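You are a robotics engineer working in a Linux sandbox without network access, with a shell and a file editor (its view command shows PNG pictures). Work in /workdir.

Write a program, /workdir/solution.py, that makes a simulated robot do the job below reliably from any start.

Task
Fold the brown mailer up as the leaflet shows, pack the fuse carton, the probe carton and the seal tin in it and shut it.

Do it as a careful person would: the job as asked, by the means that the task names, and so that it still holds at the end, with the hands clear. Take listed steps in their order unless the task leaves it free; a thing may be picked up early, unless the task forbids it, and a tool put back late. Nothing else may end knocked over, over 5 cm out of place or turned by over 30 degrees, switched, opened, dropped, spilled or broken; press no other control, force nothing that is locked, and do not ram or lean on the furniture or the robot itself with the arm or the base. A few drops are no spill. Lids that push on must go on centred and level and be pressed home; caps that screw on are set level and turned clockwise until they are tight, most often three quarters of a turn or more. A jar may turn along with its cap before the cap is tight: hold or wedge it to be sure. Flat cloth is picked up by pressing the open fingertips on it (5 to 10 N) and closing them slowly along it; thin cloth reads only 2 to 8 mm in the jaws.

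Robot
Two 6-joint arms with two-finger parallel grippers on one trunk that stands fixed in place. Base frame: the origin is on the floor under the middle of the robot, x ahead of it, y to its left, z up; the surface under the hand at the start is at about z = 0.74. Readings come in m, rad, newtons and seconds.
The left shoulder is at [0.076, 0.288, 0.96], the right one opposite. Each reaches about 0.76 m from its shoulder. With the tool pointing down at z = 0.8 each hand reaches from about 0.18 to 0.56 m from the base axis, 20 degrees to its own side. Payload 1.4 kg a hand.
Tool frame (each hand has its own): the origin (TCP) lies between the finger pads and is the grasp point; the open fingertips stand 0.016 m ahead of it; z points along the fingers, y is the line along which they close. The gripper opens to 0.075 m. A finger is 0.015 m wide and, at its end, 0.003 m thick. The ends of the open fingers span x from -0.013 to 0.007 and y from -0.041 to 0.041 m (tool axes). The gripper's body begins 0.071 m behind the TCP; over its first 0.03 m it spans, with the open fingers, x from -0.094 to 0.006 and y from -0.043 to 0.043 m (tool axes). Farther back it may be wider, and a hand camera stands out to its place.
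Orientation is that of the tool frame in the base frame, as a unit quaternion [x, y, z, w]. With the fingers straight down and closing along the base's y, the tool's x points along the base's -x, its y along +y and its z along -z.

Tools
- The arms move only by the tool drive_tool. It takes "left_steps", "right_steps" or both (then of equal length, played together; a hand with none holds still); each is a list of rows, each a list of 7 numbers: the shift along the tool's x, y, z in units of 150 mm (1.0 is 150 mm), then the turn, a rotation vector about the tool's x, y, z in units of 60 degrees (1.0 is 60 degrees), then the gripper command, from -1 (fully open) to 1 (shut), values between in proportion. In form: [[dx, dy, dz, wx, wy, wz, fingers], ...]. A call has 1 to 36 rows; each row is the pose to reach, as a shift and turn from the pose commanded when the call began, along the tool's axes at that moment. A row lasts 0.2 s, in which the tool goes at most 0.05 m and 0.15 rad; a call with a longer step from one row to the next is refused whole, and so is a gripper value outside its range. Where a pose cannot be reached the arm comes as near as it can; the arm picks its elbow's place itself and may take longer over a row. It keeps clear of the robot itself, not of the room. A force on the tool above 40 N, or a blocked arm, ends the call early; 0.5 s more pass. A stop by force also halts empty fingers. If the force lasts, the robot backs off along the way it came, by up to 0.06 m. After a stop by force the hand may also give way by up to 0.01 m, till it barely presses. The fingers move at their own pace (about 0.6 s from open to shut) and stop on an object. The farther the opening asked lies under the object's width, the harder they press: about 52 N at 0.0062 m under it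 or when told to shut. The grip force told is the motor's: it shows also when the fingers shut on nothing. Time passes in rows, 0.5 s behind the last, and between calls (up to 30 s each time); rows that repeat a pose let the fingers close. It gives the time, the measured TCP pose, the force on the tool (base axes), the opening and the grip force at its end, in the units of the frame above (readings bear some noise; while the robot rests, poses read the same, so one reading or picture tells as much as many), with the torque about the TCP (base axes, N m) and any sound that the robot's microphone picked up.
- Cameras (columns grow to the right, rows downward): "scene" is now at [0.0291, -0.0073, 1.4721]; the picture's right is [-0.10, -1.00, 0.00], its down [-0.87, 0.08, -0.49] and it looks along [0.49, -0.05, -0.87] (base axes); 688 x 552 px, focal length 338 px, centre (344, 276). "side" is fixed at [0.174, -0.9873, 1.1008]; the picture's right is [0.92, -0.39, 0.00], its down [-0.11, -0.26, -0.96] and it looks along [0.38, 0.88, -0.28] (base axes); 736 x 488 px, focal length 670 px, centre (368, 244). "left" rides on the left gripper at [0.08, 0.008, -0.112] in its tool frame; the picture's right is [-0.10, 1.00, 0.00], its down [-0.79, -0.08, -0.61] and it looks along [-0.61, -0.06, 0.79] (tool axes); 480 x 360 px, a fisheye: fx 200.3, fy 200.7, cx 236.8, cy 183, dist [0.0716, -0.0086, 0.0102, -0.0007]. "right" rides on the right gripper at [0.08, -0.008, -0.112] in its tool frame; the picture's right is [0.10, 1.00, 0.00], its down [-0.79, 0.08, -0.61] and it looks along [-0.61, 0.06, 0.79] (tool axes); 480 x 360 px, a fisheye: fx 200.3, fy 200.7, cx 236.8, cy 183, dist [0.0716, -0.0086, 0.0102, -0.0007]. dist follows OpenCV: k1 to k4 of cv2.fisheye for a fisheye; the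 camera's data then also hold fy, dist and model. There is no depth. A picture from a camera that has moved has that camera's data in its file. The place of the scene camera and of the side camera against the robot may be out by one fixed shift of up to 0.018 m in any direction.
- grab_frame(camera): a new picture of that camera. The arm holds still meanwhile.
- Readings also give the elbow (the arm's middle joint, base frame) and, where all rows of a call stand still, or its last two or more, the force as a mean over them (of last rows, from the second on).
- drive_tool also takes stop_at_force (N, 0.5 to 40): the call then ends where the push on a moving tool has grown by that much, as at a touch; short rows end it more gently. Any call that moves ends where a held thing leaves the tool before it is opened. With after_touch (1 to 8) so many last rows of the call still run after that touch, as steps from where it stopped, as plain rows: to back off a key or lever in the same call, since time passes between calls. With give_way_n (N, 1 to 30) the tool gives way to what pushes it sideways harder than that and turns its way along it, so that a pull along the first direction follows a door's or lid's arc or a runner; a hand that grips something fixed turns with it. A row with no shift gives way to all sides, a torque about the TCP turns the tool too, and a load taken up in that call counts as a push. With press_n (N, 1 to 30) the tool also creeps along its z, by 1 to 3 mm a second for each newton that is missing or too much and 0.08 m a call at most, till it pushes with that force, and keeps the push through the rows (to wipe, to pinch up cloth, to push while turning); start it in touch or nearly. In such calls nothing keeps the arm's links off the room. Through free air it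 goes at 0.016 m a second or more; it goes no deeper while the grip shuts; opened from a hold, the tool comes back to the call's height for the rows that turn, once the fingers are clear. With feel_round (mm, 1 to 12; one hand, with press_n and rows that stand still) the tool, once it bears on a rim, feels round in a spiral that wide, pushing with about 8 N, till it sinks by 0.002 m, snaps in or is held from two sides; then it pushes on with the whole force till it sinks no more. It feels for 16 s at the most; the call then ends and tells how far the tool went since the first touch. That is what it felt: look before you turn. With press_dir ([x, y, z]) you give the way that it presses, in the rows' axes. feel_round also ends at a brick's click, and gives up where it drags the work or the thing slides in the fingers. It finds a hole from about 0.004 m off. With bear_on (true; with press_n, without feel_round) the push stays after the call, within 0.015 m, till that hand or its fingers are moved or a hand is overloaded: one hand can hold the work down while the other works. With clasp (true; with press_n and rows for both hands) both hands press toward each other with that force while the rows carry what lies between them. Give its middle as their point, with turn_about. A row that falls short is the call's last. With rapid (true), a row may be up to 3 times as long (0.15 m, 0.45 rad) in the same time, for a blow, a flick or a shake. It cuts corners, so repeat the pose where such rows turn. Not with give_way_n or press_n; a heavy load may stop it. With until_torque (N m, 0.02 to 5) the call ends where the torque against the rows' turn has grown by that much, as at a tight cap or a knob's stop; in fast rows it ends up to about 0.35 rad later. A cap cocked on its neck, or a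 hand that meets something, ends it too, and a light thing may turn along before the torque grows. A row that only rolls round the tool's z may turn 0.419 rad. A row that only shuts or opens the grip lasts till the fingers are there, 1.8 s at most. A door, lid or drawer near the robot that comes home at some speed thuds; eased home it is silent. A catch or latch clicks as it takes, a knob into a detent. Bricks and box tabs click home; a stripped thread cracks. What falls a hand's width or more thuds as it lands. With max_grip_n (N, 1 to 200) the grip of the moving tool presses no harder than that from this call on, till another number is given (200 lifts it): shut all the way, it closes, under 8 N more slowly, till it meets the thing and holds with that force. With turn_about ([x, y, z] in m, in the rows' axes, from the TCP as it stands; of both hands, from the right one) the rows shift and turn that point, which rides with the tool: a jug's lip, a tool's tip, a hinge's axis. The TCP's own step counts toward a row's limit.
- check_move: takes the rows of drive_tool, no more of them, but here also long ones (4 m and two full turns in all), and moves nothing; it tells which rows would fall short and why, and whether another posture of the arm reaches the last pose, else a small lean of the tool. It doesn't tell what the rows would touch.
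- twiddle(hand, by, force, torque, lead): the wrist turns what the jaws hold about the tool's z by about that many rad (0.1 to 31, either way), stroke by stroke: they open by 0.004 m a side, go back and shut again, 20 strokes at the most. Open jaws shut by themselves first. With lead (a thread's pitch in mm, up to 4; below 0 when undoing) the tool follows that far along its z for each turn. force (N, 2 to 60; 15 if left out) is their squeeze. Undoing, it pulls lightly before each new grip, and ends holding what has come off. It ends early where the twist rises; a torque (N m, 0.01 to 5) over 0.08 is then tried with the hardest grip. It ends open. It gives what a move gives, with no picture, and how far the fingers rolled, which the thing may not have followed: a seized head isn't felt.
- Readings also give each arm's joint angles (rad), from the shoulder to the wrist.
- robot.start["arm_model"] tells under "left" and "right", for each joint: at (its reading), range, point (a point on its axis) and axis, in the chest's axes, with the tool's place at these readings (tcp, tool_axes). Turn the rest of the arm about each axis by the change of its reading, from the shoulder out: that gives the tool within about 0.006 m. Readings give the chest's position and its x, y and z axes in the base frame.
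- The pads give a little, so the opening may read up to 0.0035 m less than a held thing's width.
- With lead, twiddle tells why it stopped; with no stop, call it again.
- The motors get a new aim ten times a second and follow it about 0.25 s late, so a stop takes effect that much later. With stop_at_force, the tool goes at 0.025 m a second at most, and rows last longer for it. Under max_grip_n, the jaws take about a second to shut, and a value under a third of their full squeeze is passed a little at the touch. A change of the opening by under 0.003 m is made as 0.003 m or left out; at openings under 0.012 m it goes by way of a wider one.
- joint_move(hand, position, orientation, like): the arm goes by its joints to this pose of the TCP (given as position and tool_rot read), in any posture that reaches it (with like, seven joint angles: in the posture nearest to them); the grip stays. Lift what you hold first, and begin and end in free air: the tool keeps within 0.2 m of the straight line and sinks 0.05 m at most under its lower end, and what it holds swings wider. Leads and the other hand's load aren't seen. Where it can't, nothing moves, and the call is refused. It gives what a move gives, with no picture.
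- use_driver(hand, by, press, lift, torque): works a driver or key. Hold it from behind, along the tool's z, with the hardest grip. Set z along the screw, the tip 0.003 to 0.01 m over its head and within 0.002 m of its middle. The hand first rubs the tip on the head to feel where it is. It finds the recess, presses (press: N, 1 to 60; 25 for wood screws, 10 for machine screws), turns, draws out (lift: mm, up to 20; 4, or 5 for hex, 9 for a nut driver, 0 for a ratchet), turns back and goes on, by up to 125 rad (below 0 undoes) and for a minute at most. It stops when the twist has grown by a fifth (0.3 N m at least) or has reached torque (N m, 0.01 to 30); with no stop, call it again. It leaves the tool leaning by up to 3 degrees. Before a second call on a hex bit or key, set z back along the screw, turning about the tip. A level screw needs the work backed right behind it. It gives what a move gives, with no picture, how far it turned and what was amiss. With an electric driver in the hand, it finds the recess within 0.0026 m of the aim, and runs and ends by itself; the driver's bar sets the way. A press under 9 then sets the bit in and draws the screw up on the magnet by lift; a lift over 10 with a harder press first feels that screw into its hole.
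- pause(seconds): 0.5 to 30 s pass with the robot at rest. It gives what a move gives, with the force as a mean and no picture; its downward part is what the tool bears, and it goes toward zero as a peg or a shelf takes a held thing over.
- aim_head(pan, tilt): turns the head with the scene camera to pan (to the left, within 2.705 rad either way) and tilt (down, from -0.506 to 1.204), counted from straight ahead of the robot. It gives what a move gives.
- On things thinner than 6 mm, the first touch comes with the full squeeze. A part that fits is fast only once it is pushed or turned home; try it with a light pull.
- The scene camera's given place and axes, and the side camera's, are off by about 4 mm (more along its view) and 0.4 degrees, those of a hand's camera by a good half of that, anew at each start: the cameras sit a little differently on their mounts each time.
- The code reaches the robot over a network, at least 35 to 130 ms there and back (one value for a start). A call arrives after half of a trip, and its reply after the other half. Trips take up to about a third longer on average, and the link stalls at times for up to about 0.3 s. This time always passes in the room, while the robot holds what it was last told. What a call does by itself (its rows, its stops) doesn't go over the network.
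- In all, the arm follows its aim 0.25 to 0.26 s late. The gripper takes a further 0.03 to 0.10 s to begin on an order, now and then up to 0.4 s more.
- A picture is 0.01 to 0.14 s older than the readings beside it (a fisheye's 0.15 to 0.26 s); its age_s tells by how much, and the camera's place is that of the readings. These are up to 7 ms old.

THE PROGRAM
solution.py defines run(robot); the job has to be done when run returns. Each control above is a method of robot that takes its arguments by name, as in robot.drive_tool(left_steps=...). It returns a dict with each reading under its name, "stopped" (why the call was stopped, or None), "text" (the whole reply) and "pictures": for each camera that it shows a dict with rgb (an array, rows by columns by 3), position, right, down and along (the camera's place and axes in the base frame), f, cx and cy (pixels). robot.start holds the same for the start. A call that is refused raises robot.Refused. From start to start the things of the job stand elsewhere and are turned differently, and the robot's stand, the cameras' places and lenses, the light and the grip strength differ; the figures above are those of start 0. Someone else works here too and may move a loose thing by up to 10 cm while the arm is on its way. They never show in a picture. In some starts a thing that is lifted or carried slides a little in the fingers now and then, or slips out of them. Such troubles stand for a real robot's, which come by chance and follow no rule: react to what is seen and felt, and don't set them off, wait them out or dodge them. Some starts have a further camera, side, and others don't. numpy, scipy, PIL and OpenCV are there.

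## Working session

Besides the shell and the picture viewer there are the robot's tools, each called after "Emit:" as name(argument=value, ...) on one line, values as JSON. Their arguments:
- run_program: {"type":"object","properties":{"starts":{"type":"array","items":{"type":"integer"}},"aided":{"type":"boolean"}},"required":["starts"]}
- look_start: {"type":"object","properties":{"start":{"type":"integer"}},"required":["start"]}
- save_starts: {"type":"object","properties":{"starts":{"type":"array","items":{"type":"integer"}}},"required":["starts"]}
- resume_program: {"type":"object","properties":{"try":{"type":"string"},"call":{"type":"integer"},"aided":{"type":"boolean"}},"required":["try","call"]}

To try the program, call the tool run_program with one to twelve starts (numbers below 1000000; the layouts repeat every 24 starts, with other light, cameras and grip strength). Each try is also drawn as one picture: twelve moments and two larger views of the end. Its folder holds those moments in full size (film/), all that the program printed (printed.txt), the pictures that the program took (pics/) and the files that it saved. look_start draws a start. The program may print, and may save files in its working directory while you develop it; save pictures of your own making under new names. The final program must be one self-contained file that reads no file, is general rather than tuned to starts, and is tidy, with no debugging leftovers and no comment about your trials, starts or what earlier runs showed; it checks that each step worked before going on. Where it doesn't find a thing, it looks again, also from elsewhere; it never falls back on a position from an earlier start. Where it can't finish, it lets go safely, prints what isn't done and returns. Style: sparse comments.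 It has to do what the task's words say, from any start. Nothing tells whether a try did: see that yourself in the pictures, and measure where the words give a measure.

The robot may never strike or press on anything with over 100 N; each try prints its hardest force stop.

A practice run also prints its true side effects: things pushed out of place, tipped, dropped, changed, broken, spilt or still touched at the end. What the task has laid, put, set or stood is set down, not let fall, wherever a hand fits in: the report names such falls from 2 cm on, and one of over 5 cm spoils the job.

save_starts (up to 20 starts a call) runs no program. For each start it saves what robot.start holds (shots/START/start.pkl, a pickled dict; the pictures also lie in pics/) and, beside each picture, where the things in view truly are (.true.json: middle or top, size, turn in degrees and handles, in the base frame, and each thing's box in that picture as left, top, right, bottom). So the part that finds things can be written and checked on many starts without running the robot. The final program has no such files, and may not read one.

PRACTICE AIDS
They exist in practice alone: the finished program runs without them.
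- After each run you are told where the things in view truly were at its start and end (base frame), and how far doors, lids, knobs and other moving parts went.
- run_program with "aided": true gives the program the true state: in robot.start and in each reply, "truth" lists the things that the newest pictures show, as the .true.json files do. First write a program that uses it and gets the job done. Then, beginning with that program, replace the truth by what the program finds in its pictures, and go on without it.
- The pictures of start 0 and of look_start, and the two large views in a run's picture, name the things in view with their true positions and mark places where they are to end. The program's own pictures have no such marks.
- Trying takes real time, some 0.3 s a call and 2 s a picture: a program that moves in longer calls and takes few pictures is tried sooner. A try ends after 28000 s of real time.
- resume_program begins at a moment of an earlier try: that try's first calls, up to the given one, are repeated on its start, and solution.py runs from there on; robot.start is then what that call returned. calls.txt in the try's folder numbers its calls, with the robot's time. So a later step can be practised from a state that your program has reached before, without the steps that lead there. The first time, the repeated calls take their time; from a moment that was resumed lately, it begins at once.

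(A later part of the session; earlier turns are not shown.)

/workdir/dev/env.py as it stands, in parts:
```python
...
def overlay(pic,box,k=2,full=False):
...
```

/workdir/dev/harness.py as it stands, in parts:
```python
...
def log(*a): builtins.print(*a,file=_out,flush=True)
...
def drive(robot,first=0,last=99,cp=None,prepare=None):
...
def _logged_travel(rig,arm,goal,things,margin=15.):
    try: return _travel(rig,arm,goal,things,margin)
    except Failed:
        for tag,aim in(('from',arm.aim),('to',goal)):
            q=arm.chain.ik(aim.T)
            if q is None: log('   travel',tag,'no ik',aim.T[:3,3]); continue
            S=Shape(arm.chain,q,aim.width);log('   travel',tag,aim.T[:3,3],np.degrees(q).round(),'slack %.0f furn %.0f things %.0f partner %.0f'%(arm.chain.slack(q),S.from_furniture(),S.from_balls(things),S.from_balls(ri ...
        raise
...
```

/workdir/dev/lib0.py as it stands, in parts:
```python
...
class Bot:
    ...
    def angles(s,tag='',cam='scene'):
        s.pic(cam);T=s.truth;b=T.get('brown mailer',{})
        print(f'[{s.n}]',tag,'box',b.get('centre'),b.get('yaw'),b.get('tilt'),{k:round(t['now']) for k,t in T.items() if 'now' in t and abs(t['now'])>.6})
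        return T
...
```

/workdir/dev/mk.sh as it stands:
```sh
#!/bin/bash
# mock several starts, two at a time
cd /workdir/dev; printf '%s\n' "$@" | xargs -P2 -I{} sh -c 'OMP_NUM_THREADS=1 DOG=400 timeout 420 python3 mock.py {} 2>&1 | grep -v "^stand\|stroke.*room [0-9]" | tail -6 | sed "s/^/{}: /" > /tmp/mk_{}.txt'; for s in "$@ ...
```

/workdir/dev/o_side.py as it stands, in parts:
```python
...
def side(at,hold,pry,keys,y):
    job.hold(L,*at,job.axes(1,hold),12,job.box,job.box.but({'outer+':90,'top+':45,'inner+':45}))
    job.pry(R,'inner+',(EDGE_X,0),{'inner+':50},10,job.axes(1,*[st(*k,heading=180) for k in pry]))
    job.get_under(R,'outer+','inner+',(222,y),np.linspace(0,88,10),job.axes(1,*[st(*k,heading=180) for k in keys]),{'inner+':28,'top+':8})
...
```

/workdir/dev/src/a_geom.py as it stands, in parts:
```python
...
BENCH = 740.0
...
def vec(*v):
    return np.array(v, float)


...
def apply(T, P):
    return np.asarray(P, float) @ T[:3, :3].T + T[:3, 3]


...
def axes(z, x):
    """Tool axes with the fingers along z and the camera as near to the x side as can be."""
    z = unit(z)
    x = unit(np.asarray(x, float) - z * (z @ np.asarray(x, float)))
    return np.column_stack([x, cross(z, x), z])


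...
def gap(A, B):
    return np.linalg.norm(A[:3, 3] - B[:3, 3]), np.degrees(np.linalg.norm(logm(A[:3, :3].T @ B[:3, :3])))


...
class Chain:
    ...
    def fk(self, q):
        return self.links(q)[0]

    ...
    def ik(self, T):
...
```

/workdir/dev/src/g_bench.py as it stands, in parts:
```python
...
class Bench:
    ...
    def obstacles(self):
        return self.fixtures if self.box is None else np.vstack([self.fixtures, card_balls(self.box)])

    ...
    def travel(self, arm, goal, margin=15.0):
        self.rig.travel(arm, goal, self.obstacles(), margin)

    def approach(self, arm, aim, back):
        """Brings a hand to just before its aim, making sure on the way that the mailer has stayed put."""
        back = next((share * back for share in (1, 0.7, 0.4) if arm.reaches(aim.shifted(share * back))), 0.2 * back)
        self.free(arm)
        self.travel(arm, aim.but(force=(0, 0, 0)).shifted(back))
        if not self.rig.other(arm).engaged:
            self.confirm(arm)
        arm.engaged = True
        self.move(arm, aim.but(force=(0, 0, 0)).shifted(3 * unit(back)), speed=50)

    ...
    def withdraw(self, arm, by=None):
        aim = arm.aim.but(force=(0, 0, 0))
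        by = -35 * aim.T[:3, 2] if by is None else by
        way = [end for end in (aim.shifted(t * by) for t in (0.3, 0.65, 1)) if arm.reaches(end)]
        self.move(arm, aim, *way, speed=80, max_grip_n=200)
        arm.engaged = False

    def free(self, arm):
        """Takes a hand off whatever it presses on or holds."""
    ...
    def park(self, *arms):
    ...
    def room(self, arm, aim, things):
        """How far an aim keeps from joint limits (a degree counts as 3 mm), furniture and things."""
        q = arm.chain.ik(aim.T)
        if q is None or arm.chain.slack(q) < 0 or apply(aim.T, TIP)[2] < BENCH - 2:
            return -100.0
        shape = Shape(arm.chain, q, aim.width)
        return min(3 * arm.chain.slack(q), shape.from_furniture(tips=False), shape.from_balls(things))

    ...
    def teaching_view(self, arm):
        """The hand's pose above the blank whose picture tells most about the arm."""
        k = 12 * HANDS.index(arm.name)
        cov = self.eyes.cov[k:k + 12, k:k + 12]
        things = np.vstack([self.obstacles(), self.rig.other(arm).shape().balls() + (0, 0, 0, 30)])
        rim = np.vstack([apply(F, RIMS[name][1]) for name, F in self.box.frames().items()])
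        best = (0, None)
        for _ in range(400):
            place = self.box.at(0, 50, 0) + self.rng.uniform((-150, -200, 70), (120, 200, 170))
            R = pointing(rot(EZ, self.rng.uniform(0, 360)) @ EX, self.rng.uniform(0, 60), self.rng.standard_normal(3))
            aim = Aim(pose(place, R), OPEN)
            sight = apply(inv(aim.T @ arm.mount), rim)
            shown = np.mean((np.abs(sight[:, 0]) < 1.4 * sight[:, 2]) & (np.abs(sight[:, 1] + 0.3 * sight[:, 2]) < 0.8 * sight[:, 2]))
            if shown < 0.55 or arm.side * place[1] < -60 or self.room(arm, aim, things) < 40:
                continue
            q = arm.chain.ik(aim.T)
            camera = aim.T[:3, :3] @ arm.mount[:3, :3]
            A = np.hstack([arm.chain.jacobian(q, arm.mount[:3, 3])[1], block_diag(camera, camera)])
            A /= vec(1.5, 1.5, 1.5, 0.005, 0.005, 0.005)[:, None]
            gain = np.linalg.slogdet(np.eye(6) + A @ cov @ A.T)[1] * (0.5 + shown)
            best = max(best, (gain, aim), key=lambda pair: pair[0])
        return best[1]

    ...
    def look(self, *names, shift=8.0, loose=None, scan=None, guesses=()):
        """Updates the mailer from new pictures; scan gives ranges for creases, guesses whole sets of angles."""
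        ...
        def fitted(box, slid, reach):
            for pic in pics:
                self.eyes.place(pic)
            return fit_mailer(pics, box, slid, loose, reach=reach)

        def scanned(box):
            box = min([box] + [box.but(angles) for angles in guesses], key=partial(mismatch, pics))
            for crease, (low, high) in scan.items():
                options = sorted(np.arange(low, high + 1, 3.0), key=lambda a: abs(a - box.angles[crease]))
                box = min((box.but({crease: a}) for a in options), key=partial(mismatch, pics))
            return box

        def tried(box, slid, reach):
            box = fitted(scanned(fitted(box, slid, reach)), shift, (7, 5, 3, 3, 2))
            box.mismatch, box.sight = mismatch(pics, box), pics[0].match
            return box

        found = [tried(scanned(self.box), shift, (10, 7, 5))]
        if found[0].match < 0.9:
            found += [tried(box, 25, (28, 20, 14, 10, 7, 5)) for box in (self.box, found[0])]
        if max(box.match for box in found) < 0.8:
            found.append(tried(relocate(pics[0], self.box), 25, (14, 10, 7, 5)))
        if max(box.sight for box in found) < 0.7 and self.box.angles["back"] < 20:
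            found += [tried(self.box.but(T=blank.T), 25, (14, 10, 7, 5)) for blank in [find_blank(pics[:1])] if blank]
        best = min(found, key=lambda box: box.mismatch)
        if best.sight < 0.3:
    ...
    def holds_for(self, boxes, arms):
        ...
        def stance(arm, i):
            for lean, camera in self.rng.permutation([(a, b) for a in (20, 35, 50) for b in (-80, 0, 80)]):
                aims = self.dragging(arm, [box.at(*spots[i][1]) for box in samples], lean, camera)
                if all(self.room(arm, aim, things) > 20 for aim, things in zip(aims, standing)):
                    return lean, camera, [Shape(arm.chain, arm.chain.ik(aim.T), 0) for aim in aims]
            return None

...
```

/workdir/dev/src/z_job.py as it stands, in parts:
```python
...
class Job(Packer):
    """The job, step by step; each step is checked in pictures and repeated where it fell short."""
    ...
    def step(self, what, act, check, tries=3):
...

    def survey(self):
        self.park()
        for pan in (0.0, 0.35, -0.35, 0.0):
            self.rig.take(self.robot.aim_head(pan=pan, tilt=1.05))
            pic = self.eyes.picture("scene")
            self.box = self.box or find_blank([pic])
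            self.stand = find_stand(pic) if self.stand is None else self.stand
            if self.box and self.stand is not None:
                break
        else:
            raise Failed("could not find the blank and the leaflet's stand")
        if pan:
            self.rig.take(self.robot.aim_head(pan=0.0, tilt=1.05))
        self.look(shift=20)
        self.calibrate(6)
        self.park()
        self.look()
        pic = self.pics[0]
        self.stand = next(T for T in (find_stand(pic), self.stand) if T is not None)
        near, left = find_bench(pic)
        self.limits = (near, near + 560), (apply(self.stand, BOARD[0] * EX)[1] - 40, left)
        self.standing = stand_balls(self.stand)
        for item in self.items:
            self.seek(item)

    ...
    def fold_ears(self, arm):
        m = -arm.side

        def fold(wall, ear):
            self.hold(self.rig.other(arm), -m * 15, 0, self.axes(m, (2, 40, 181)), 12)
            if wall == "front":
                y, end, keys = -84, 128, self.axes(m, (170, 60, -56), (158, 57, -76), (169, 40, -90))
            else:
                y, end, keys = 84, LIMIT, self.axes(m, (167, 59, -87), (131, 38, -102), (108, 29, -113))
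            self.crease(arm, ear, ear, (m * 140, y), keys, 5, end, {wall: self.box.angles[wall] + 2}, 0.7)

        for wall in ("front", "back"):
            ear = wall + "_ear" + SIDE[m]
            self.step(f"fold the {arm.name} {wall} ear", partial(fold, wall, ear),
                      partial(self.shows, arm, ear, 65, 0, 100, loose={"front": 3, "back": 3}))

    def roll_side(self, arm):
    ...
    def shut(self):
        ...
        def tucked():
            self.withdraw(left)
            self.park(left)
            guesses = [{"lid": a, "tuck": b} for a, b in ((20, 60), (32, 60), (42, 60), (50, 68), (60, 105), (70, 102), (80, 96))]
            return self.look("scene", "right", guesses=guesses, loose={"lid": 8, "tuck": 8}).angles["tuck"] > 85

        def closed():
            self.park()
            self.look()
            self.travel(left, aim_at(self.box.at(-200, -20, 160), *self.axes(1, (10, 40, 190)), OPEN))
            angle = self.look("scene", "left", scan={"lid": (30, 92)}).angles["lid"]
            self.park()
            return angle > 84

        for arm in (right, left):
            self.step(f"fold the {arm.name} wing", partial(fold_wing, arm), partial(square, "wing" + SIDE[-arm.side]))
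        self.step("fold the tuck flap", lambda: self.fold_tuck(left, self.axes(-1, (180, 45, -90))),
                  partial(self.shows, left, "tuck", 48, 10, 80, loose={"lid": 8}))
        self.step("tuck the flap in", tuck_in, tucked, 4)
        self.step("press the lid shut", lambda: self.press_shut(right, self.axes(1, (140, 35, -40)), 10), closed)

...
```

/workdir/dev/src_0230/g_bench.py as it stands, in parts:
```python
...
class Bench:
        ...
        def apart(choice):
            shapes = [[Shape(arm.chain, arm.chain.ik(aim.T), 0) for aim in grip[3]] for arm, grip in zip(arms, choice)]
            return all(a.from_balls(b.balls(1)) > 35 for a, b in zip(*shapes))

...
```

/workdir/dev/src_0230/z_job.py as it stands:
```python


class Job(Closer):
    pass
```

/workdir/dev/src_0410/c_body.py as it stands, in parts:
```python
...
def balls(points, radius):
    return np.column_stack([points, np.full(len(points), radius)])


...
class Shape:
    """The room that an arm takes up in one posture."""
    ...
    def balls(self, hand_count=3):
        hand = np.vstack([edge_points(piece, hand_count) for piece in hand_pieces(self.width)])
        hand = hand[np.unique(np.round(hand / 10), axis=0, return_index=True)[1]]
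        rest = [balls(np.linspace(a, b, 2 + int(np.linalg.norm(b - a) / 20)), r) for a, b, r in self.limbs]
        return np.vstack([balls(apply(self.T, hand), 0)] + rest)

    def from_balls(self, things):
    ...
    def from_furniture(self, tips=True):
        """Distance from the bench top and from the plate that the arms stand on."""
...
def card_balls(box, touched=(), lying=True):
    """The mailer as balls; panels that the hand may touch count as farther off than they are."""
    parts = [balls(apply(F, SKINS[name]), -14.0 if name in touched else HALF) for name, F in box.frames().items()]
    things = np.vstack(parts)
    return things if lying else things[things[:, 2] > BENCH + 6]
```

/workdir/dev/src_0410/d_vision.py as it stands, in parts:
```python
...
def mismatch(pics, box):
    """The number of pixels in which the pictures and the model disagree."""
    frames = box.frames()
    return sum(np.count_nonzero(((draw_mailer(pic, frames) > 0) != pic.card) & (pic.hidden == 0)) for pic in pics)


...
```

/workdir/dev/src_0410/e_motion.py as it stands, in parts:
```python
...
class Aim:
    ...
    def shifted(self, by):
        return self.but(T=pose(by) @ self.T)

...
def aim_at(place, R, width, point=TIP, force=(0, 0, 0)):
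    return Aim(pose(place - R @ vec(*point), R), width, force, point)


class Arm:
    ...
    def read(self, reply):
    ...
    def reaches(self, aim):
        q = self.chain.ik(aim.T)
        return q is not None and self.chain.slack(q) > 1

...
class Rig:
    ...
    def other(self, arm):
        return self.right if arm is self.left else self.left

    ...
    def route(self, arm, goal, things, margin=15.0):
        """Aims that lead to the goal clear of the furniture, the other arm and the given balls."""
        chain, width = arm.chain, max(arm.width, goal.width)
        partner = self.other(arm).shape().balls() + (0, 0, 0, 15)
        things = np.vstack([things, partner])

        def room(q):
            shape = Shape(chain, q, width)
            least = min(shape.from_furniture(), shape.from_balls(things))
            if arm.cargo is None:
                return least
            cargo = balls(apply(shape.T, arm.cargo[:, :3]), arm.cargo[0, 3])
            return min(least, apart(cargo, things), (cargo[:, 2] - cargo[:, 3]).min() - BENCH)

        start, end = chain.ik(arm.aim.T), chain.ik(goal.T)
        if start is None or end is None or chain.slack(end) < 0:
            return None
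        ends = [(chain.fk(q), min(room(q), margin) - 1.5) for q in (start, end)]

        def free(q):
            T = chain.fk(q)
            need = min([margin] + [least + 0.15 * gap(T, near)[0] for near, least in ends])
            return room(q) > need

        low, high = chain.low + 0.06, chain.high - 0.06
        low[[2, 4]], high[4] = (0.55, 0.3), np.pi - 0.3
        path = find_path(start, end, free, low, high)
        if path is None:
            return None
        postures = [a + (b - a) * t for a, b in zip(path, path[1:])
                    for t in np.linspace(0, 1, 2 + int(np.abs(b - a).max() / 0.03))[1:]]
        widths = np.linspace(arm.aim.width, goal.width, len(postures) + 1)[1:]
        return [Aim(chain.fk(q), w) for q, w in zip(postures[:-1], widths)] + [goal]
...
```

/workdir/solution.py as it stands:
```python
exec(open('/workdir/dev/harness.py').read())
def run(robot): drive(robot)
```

```bash
cd /workdir; cat dev/src/j_close.py; cat > /tmp/sol3.py <<'E'
exec(open('/workdir/dev/harness.py').read())
_sh=Job.shows
def shows(job,arm,crease,*a,**k):
    b=job.box;r=_sh(job,arm,crease,*a,**k)
    if 'ear' in crease:
        log('EAR',crease,round(b.angles[crease]),'->',round(job.box.angles[crease]),[[mismatch([p],job.box.but({crease:a})) for a in range(0,101,12)] for p in job.pics])
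        cv2.imencode('.png',np.hstack([overlay(p,job.box,1)[:360] for p in job.pics])[...,::-1])[1].tofile('/workdir/pics/m.png')
        raise KeyError
    return r
Job.shows=shows
def run(robot): drive(robot,0,7)
E
SOL=/tmp/sol3.py dev/mk.sh 13; grep EAR /tmp/mock13/out.txt
```

```text
class Closer(Folder):
    """The ways of folding the lid's flaps and shutting it."""

    def fold_wing(self, arm, m, keys):
        """Folds a wing nearly onto the lid, so that it springs back to a right angle."""
        wing, angles = "wing" + SIDE[m], np.linspace(self.box.angles["wing" + SIDE[m]] - 10, 163, 14)
        stations = []
        for a in angles:
            box = self.box.but({wing: a, "lid": self.box.angles["lid"] + np.interp(a, (0, 25, 90, 150), (0, 10, 3, -3))})
            F, force = box.frames()[wing], self.resistance(box, wing, wing, (m * 132, 190))
            stations.append((partial(fingertip, apply(F, (m * 132, 190, 0)), toward=F[:3, 2], force=force),
                             self.around(arm, box, touched=[wing])))
        way = self.stroke(arm, stations, keys)
        self.approach(arm, way[0], 30 * unit(unit(way[0].spot() - way[1].spot()) - way[0].T[:3, 2]))
        self.move(arm, *way[:4], speed=50)
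        self.note("wing broken", arm)
        self.move(arm, *way[4:8], speed=50)
        self.note("wing square", arm)
        self.move(arm, *way[8:], way[-1].but(force=1.2 * way[-1].force), speed=50)
        self.rig.take(self.robot.pause(seconds=8.0))
        self.note("wing creased", arm)
        back = [aim.but(force=aim.force * max(a - 95, 0) / 70) for aim, a in zip(way, angles) if a > 65]
        self.move(arm, *back[::-1], speed=80)
        self.box = self.box.but({wing: 93})
        self.withdraw(arm)

    def fold_tuck(self, arm, keys):
        """Presses the tuck flap's edge toward the lid's crease, which folds the flap and leaves the lid standing."""
        x, start, stations = -arm.side * 25, self.box.angles["tuck"], []
        for a in np.linspace(start, 106, 10):
            box = self.box.but({"tuck": a})
            place = box.on("tuck", x, TUCK_END - 1)
            force = min(4.5, 2 + (a - start) / 6) * unit(box.on("lid", x, LID_Y) - place)
            stations.append((partial(fingertip, place, toward=-EZ, force=force), self.around(arm, box, touched=["tuck"])))
        way = self.stroke(arm, stations, keys, freedom=(1, 0.2, 0.2))
        self.approach(arm, way[0], 25 * EZ)
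        self.move(arm, *way[:4], speed=40)
        self.note("tuck bent", arm)
        self.move(arm, *way[4:], speed=40, still=5)
        self.note("tuck creased", arm)
        self.move(arm, *[aim.but(force=aim.force * share) for aim, share in zip(way[:4:-1], (1, 0.6, 0.3, 0, 0))], speed=50)
        self.box = self.box.but({"tuck": 60})
        self.withdraw(arm, 45 * EZ)

    def lower_lid(self, arm, keys, end, force=0.0):
        """Presses on the corner between lid and tuck flap, steeply enough that the mailer doesn't slide."""
        x, start, stations = -arm.side * 15, self.box.angles["lid"], []
        for a in np.linspace(start, end, 10):
            box = self.box.but({"lid": a})
            place = box.on("lid", x, TUCK_Y) + 9 * max(cosd(a + box.angles["tuck"]), 0) * EZ
            lean = np.interp(a, (20, 70), (15, 0))
            push = min(6, (90 + 8 * min(a - start, 20)) / (120 * sind(a + lean)))
            stations.append((partial(fingertip, place, toward=-EZ, force=push * box.dir(0, -sind(lean), -cosd(lean))),
                             self.around(arm, box, touched=offspring("lid"))))
        way = self.stroke(arm, stations, keys, freedom=(1, 0.3, 0.3))
        self.approach(arm, way[0], 25 * EZ)
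        self.move(arm, *way[:4], speed=40)
        self.note("lid going", arm)
        self.move(arm, *way[4:], way[-1].but(force=way[-1].force - force * EZ), speed=40, still=5)
        self.note("lid down", arm)
        self.box = self.box.but({"lid": 0.6 * end})
        self.move(arm, *[aim.but(force=(0, 0, 0)) for aim in way[:3:-1]], speed=50)
        self.withdraw(arm, 40 * EZ)

    def back_up(self, arm, keys):
        """Lays the fingers against the back wall, just under the lid's crease."""
        place, forward = self.box.at(-arm.side * 8, FLOOR_Y + 3, WALL - 6), self.box.dir(0, -1)
        aim, = self.stroke(arm, [(lambda R: fingertip(place, R, forward), self.around(arm, touched=["back", "lid"]))], keys)
        self.approach(arm, aim, 30 * unit(-forward - aim.T[:3, 2]))
        self.move(arm, aim, speed=30)

    def tuck_in(self, arm):
        """With the jaws astride the lid's edge, one finger pushes the tuck flap in and the other takes the lid down."""
        lid, tuck = self.box.angles["lid"], self.box.angles["tuck"]
        course = [(lid, tuck - 12)] + [(lid + min(1, 2 * t) * (48 - lid), tuck + t * (113 - tuck)) for t in np.linspace(0, 1, 6)]
        course += [(a, 113) for a in (53, 58, 63, 68)]
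        stations, backward = [], self.box.dir(0, 1)
        for a, b in course:
            box = self.box.but({"lid": a, "tuck": b})
            normal, place = box.frames()["tuck"][:3, 2], box.on("tuck", 0, TUCK_Y + 33)
            force = (0.1 * max(b - tuck, 0) + 1.0 * (b > tuck)) * normal + 0.09 * max(a - 48, 0) * box.frames()["lid"][:3, 2]
            stations.append((partial(finger, place, inward=backward, width=41.0, toward=-EZ, force=force),
                             self.around(arm, box, touched=["tuck", "lid"])))
        keys = [axes(self.box.dir(0.36 * arm.side, slope, -1), self.box.dir(-arm.side, 0)) for slope in (0.4, 0.45, 0.67)]
        way = self.stroke(arm, stations, keys, want=3, freedom=(0.5, 0.2, 0.1))
        self.approach(arm, way[0], 25 * EZ)
        backer = self.rig.other(arm)
        braces = [backer.aim.but(force=-0.7 * aim.force * (1, 1, 0)) for aim in way]
        for part, tag in ((slice(0, 4), "tuck going"), (slice(4, 7), "tuck square"), (slice(7, 9), "tuck at wall"), (slice(9, 11), "tuck in")):
            self.rig.move({arm: way[part], backer: braces[part]}, speed=30, still=2)
            self.note(tag, arm)
        off = way[-1].but(force=(0, 0, 0))
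        self.rig.move({arm: [off.but(width=60.0), off.shifted(self.box.dir(0, -10, 55)).but(width=60.0)], backer: braces[:1] * 2}, speed=40)
        self.box, arm.engaged = self.box.but({"lid": 67, "tuck": 101}), False

    def press_shut(self, arm, keys, force):
        x, stations = -arm.side * 15, []
        for a in np.linspace(self.box.angles["lid"] - 5, 90, 5):
            box = self.box.but({"lid": a, "tuck": 90 + 0.5 * (90 - a)})
            stations.append((partial(fingertip, box.on("lid", x, TUCK_Y - 18), toward=-EZ, force=-2 * EZ),
                             self.around(arm, box, touched=offspring("lid") + ["front"])))
        way = self.stroke(arm, stations, keys)
        self.approach(arm, way[0], 30 * EZ)
        self.move(arm, *way, speed=30)
        self.note("lid low", arm)
        self.move(arm, way[-1].but(force=-force * EZ), speed=30, still=10)
        self.note("lid pressed", arm)
        self.box = box
        self.withdraw(arm, 45 * EZ)
13:   File "solution.py", line 8, in shows
13:     _seat=Folder.seat
13:             ^^^^^^^^^
13: 
13: park KeyError('side')
13:  cpu 22.486176252365112
EAR front_ear+ 71 -> -4 [[np.int64(150), np.int64(151), np.int64(151), np.int64(151), np.int64(151), np.int64(151), np.int64(151), np.int64(151), np.int64(151)], [np.int64(604), np.int64(604), np.int64(604), np.int64(604), np.int64(604), np.int64(604), np.int64(604), np.int64(604), np.int64(604)]]
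```

View /workdir/pics/m.png

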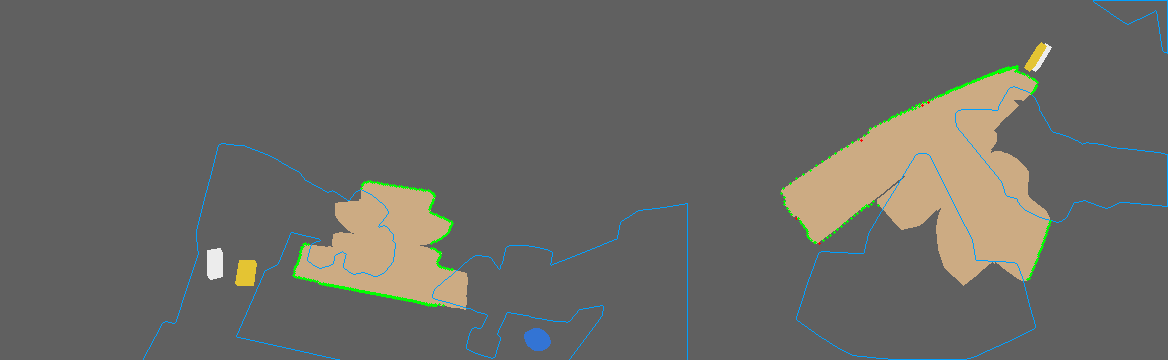

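```bash
cd /workdir; cat > dev/ed.py <<'E'
def sub(f,a,b):
    p=f if '/' in f else '/workdir/dev/src/'+f;s=open(p).read();assert s.count(a)==1,(f,a,s.count(a));open(p,'w').write(s.replace(a,b))
def cut(f,a,z,b):
    p=f if '/' in f else '/workdir/dev/src/'+f;s=open(p).read();assert s.count(a)==1,(f,a,s.count(a));i=s.index(a);j=s.index(z,i) if z else len(s);open(p,'w').write(s[:i]+b+s[j:])
E
python3 - <<'E'
exec(open('/workdir/dev/ed.py').read())
cut('g_bench.py','        def scanned(box):','        found = [tried(','''        def unlikely(box):
            return mismatch(pics, box) + 0.8 * sum(abs(box.angles[k] - self.box.angles[k]) for k in CREASES)

        def scanned(box):
            box = min([box] + [box.but(angles) for angles in guesses], key=unlikely)
            for crease, (low, high) in scan.items():
                box = min((box.but({crease: a}) for a in np.arange(low, high + 1, 3.0)), key=unlikely)
            return box

        def tried(box, slid, reach):
            box = fitted(scanned(fitted(box, slid, reach)), shift, (7, 5, 3, 3, 2))
            box.mismatch, box.sight = unlikely(box), pics[0].match
            return box

''')
sub('g_bench.py','''        back = next((share * back for share in (1, 0.7, 0.4) if arm.reaches(aim.shifted(share * back))), 0.2 * back)
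''','''        need = min(6, self.room(arm, aim, self.standing) - 2)
        back = next((t * back for t in (1, 0.7, 0.4) if self.room(arm, aim.shifted(t * back), self.standing) > need), 0.2 * back)
''')
sub('g_bench.py','''                if all(self.room(arm, aim, things) > 20 for aim, things in zip(aims, standing)):
''','''                if all(self.room(arm, aim, things) > 20 and arm.reaches(aim.shifted(40 * EZ)) for aim, things in zip(aims, standing)):
''')
sub('z_job.py','''    def survey(self):''','''    def from_side(self, arm, height, lean, **more):
        """Looks at the mailer with a hand's camera from that hand's side."""
        self.free(arm)
        self.travel(arm, aim_at(self.box.at(-arm.side * 200, -20, height), *self.axes(arm.side, (10, lean, 190)), OPEN))
        return self.look("scene", arm.name, **more)

    def survey(self):''')
sub('z_job.py','''        for wall in ("front", "back"):
            ear = wall + "_ear" + SIDE[m]
            self.step(f"fold the {arm.name} {wall} ear", partial(fold, wall, ear),
                      partial(self.shows, arm, ear, 65, 0, 100, loose={"front": 3, "back": 3}))
''','''        def folded(ear):
            return self.from_side(arm, 90, 15, scan={ear: (0, 100)}, loose={"front": 3, "back": 3}).angles[ear] >= 55

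        for wall in ("front", "back"):
            ear = wall + "_ear" + SIDE[m]
            self.step(f"fold the {arm.name} {wall} ear", partial(fold, wall, ear), partial(folded, ear))
''')
cut('z_job.py','''            self.withdraw(left)
            self.park(left)
            guesses''','        for arm in (right, left):\n            self.step(f"fold the {arm.name} wing"','''            if left.engaged:
                self.withdraw(left)
            guesses = [{"lid": a, "tuck": b} for a, b in ((20, 60), (32, 60), (42, 60), (50, 68), (60, 105), (70, 102), (80, 96))]
            angle = self.from_side(left, 160, 40, guesses=guesses, loose={"lid": 8, "tuck": 8}).angles["tuck"]
            self.park(left)
            return angle > 85

        def closed():
            self.park()
            self.look()
            angle = self.from_side(left, 160, 40, scan={"lid": (30, 92)}).angles["lid"]
            self.park()
            return angle > 84

''')
E
sed -n '/^def stand_balls/,/^def stand_piece/p' dev/src/e_find.py
cat > /tmp/sol3.py <<'E'
exec(open('/workdir/dev/harness.py').read())
_sh=Job.from_side;IM=[]
def shows(job,arm,*a,**k):
    b=job.box;r=_sh(job,arm,*a,**k)
    for crease in k.get('scan',[]): log('[ EAR',crease,round(b.angles[crease]),'->',round(job.box.angles[crease]),[[int(mismatch([p],job.box.but({crease:a}))) for a in range(0,101,12)] for p in job.pics])
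    if 'guesses' in k: log('[ EAR',[[int(mismatch([p],job.box.but(g))) for g in k['guesses']] for p in job.pics],r.angles['lid'],r.angles['tuck'])
    IM.append(overlay(job.pics[1],job.box,1))
    if len(IM)==6: cv2.imencode('.png',np.vstack([np.hstack(IM[:3]),np.hstack(IM[3:])])[...,::-1])[1].tofile('/workdir/pics/m.png')
    return r
Job.from_side=shows
def run(robot): drive(robot)
E
SOL=/tmp/sol3.py dev/mk.sh 13 20; grep -h EAR /tmp/mock{13,20}/out.txt
```

```text
def stand_balls(T):
    board = on_board(product(np.linspace(5, BOARD[0] - 5, 18), np.linspace(0, BOARD[1] - 5, 13))) + (0, 10, 0)
    return balls(apply(T, np.vstack([board, block([5], range(30, 190, 25), [0])])), 17.0)


def stand_piece(T):
13:  cpu 74.08089518547058
20:  cpu 73.38192439079285
[ EAR front_ear+ 71 -> 72 [[136, 136, 136, 136, 136, 136, 136, 136, 136], [320, 181, 130, 130, 130, 130, 130, 130, 130]]
[ EAR back_ear+ 78 -> 78 [[369, 346, 314, 264, 218, 173, 142, 152, 184], [143, 104, 104, 104, 104, 104, 104, 104, 104]]
[ EAR front_ear- 71 -> 72 [[195, 195, 195, 195, 195, 195, 195, 195, 195], [323, 159, 114, 114, 114, 114, 114, 114, 114]]
[ EAR back_ear- 78 -> 78 [[399, 370, 335, 301, 269, 227, 194, 209, 242], [144, 92, 92, 92, 92, 92, 92, 92, 92]]
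[ EAR [[84, 12, 12, 12, 12, 12, 12], [4532, 3569, 2866, 2495, 1901, 1839, 2070]] 66.9496948391867 101.96826715364304
[ EAR lid 90 -> 90 [[3752, 3148, 2413, 1613, 1263, 1255, 1256, 1256, 1256], [4148, 4520, 4454, 3740, 3052, 2648, 2244, 1922, 1888]]
[ EAR front_ear+ 71 -> 72 [[92, 92, 92, 92, 92, 92, 92, 92, 92], [351, 183, 122, 122, 122, 122, 122, 122, 122]]
[ EAR back_ear+ 78 -> 78 [[316, 289, 250, 212, 166, 122, 90, 102, 133], [150, 100, 100, 100, 100, 100, 100, 100, 100]]
[ EAR front_ear- 71 -> 72 [[195, 195, 195, 195, 195, 195, 195, 195, 195], [338, 169, 115, 115, 115, 115, 115, 115, 115]]
[ EAR back_ear- 78 -> 76 [[423, 397, 354, 309, 268, 226, 190, 210, 244], [138, 88, 88, 88, 88, 88, 88, 88, 88]]
[ EAR [[2479, 1644, 1310, 1309, 1306, 1306, 1306], [4479, 3676, 2960, 2650, 1986, 1910, 2144]] 66.83555378997136 101.52067068303703
[ EAR lid 90 -> 90 [[3616, 2979, 2221, 1377, 1296, 1294, 1294, 1294, 1294], [4426, 4765, 4306, 3576, 3086, 2703, 2308, 1989, 1900]]
```

View /workdir/pics/m.png

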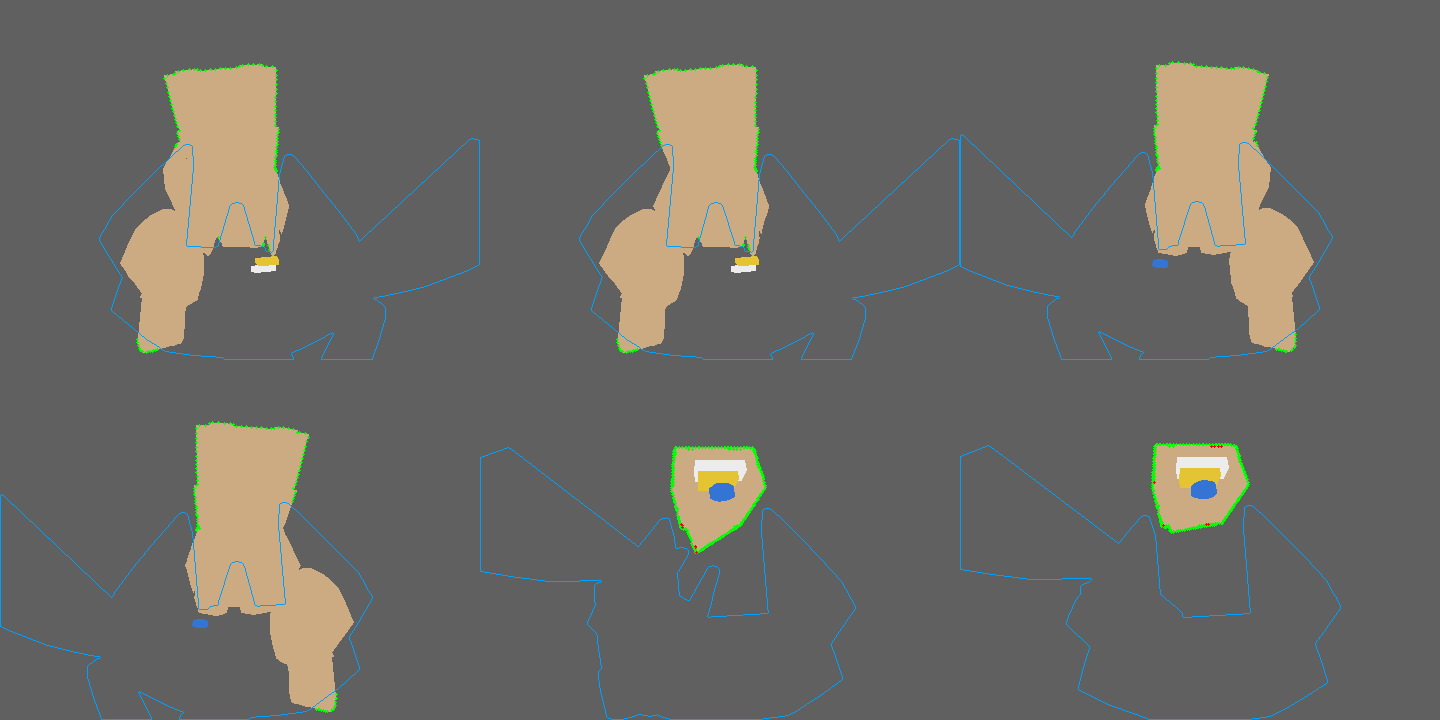

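```bash
cd /workdir; python3 - <<'E'
exec(open('/workdir/dev/ed.py').read())
sub('z_job.py','def from_side(self, arm, height, lean, **more)','def from_side(self, arm, **more)')
sub('z_job.py','-20, height), *self.axes(arm.side, (10, lean, 190))','-20, 160), *self.axes(arm.side, (10, 40, 190))')
sub('z_job.py','from_side(arm, 90, 15, ','from_side(arm, ')
sub('z_job.py','from_side(left, 160, 40, guesses','from_side(left, guesses')
sub('z_job.py','from_side(left, 160, 40, scan','from_side(left, scan')
E
SOL=/tmp/sol3.py dev/mk.sh 9 11; grep -h EAR /tmp/mock{9,11}/out.txt
```

```text
9: NEAR STAND right -9 ['crease', 'approach', 'travel', 'travel']
9:  cpu 77.67627048492432
11: NEAR STAND right -1 ['crease', 'approach', 'travel', 'travel']
11:  cpu 75.20640897750854
[ EAR front_ear+ 71 -> 72 [[216, 216, 216, 216, 216, 216, 216, 216, 216], [658, 289, 248, 248, 248, 248, 248, 248, 248]]
NEAR STAND right -9 ['crease', 'approach', 'travel', 'travel']
[ EAR back_ear+ 78 -> 78 [[407, 389, 361, 325, 285, 248, 217, 216, 250], [902, 542, 242, 208, 208, 208, 208, 208, 208]]
[ EAR front_ear- 71 -> 71 [[106, 106, 106, 106, 106, 106, 106, 106, 106], [579, 225, 224, 224, 224, 224, 224, 224, 224]]
[ EAR back_ear- 78 -> 79 [[285, 264, 232, 196, 168, 138, 112, 124, 152], [925, 563, 255, 207, 207, 207, 207, 207, 207]]
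[ EAR [[2098, 1434, 1075, 1063, 1059, 1058, 1058], [4518, 3700, 2977, 2643, 1956, 1888, 2112]] 66.88872003936498 101.63331453265943
[ EAR lid 90 -> 90 [[3080, 2580, 1973, 1282, 1067, 1059, 1061, 1061, 1061], [4278, 4641, 4415, 3701, 3060, 2695, 2284, 1961, 1884]]
[ EAR front_ear+ 71 -> 72 [[133, 133, 133, 133, 133, 133, 133, 133, 133], [705, 316, 293, 293, 293, 293, 293, 293, 293]]
NEAR STAND right -1 ['crease', 'approach', 'travel', 'travel']
[ EAR back_ear+ 78 -> 77 [[312, 290, 267, 222, 183, 148, 114, 131, 163], [957, 580, 273, 233, 233, 233, 233, 233, 233]]
[ EAR front_ear- 71 -> 72 [[235, 235, 235, 235, 235, 235, 235, 235, 235], [573, 213, 219, 219, 219, 219, 219, 219, 219]]
[ EAR back_ear- 78 -> 79 [[431, 402, 367, 329, 289, 254, 221, 226, 260], [934, 561, 258, 199, 199, 199, 199, 199, 199]]
[ EAR [[2391, 1667, 1167, 1166, 1166, 1166, 1166], [4835, 3909, 3171, 2704, 1984, 1870, 2107]] 67.55947430643313 101.57117859401365
[ EAR lid 90 -> 90 [[3420, 2915, 2270, 1540, 1173, 1169, 1169, 1169, 1169], [4244, 4574, 4610, 3910, 3123, 2660, 2278, 1941, 1902]]
```

```bash
cd /workdir; grep -n "obstacles()\|rig.travel\|\.route(" dev/src/*.py | cut -c1-170; python3 - <<'E'
exec(open('/workdir/dev/ed.py').read())
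cut('e_motion.py','''        """Aims that lead to the goal clear of the furniture''','        start, end = chain.ik(arm.aim.T)','''        """Aims that lead to the goal clear of the furniture, the other arm and the given sets of balls."""
        chain, width = arm.chain, max(arm.width, goal.width)
        groups = things + [self.other(arm).shape().balls() + (0, 0, 0, 15)]

        def room(q):
            shape = Shape(chain, q, width)
            least = vec(shape.from_furniture(), *map(shape.from_balls, groups))
            if arm.cargo is None:
                return least
            cargo = balls(apply(shape.T, arm.cargo[:, :3]), arm.cargo[0, 3])
            return np.minimum(least, [(cargo[:, 2] - cargo[:, 3]).min() - BENCH] + [apart(cargo, group) for group in groups])

''')
cut('e_motion.py','        ends = [(chain.fk(q), min(room(q), margin)','        low, high = chain.low + 0.06','''        ends = [(chain.fk(q), np.minimum(room(q), margin) - 1.5) for q in (start, end)]

        def free(q):
            T = chain.fk(q)
            need = np.minimum(*[least + 0.15 * gap(T, near)[0] for near, least in ends])
            return np.all(room(q) > np.minimum(need, margin))

''')
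sub('g_bench.py','return self.fixtures if self.box is None else np.vstack([self.fixtures, card_balls(self.box)])','return [self.fixtures] if self.box is None else [self.fixtures, card_balls(self.box)]')
sub('g_bench.py','np.vstack([self.obstacles(), self.rig','np.vstack([*self.obstacles(), self.rig')
sub('dev/harness.py',"S.from_balls(things),","S.from_balls(np.vstack(things)),")
E
sed -n '/^def vec/,+2p' dev/src/a_geom.py; dev/mk.sh 9 11 8 18 13 20
```

```text
dev/src/e_motion.py:309:            way = self.route(arm, goal, things, margin) or self.route(arm, goal, things, margin / 3)
dev/src/g_bench.py:74:        self.rig.travel(arm, goal, self.obstacles(), margin)
dev/src/g_bench.py:161:        things = np.vstack([self.obstacles(), self.rig.other(arm).shape().balls() + (0, 0, 0, 30)])
def vec(*v):
    return np.array(v, float)

9: NEAR STAND right -9 ['crease', 'approach', 'travel', 'travel']
9:  cpu 88.23935198783875
11: NEAR STAND right -1 ['crease', 'approach', 'travel', 'travel']
11:  cpu 85.83318448066711
8: NEAR STAND right -4 ['crease', 'approach', 'travel', 'travel']
8: NEAR STAND right 4 ['fold', 'crease', 'approach', 'move']
8:  cpu 86.23051595687866
18: NEAR STAND right -11 ['crease', 'approach', 'travel', 'travel']
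18:  cpu 82.1991138458252
13:  cpu 82.26059103012085
20:  cpu 81.11777472496033
```

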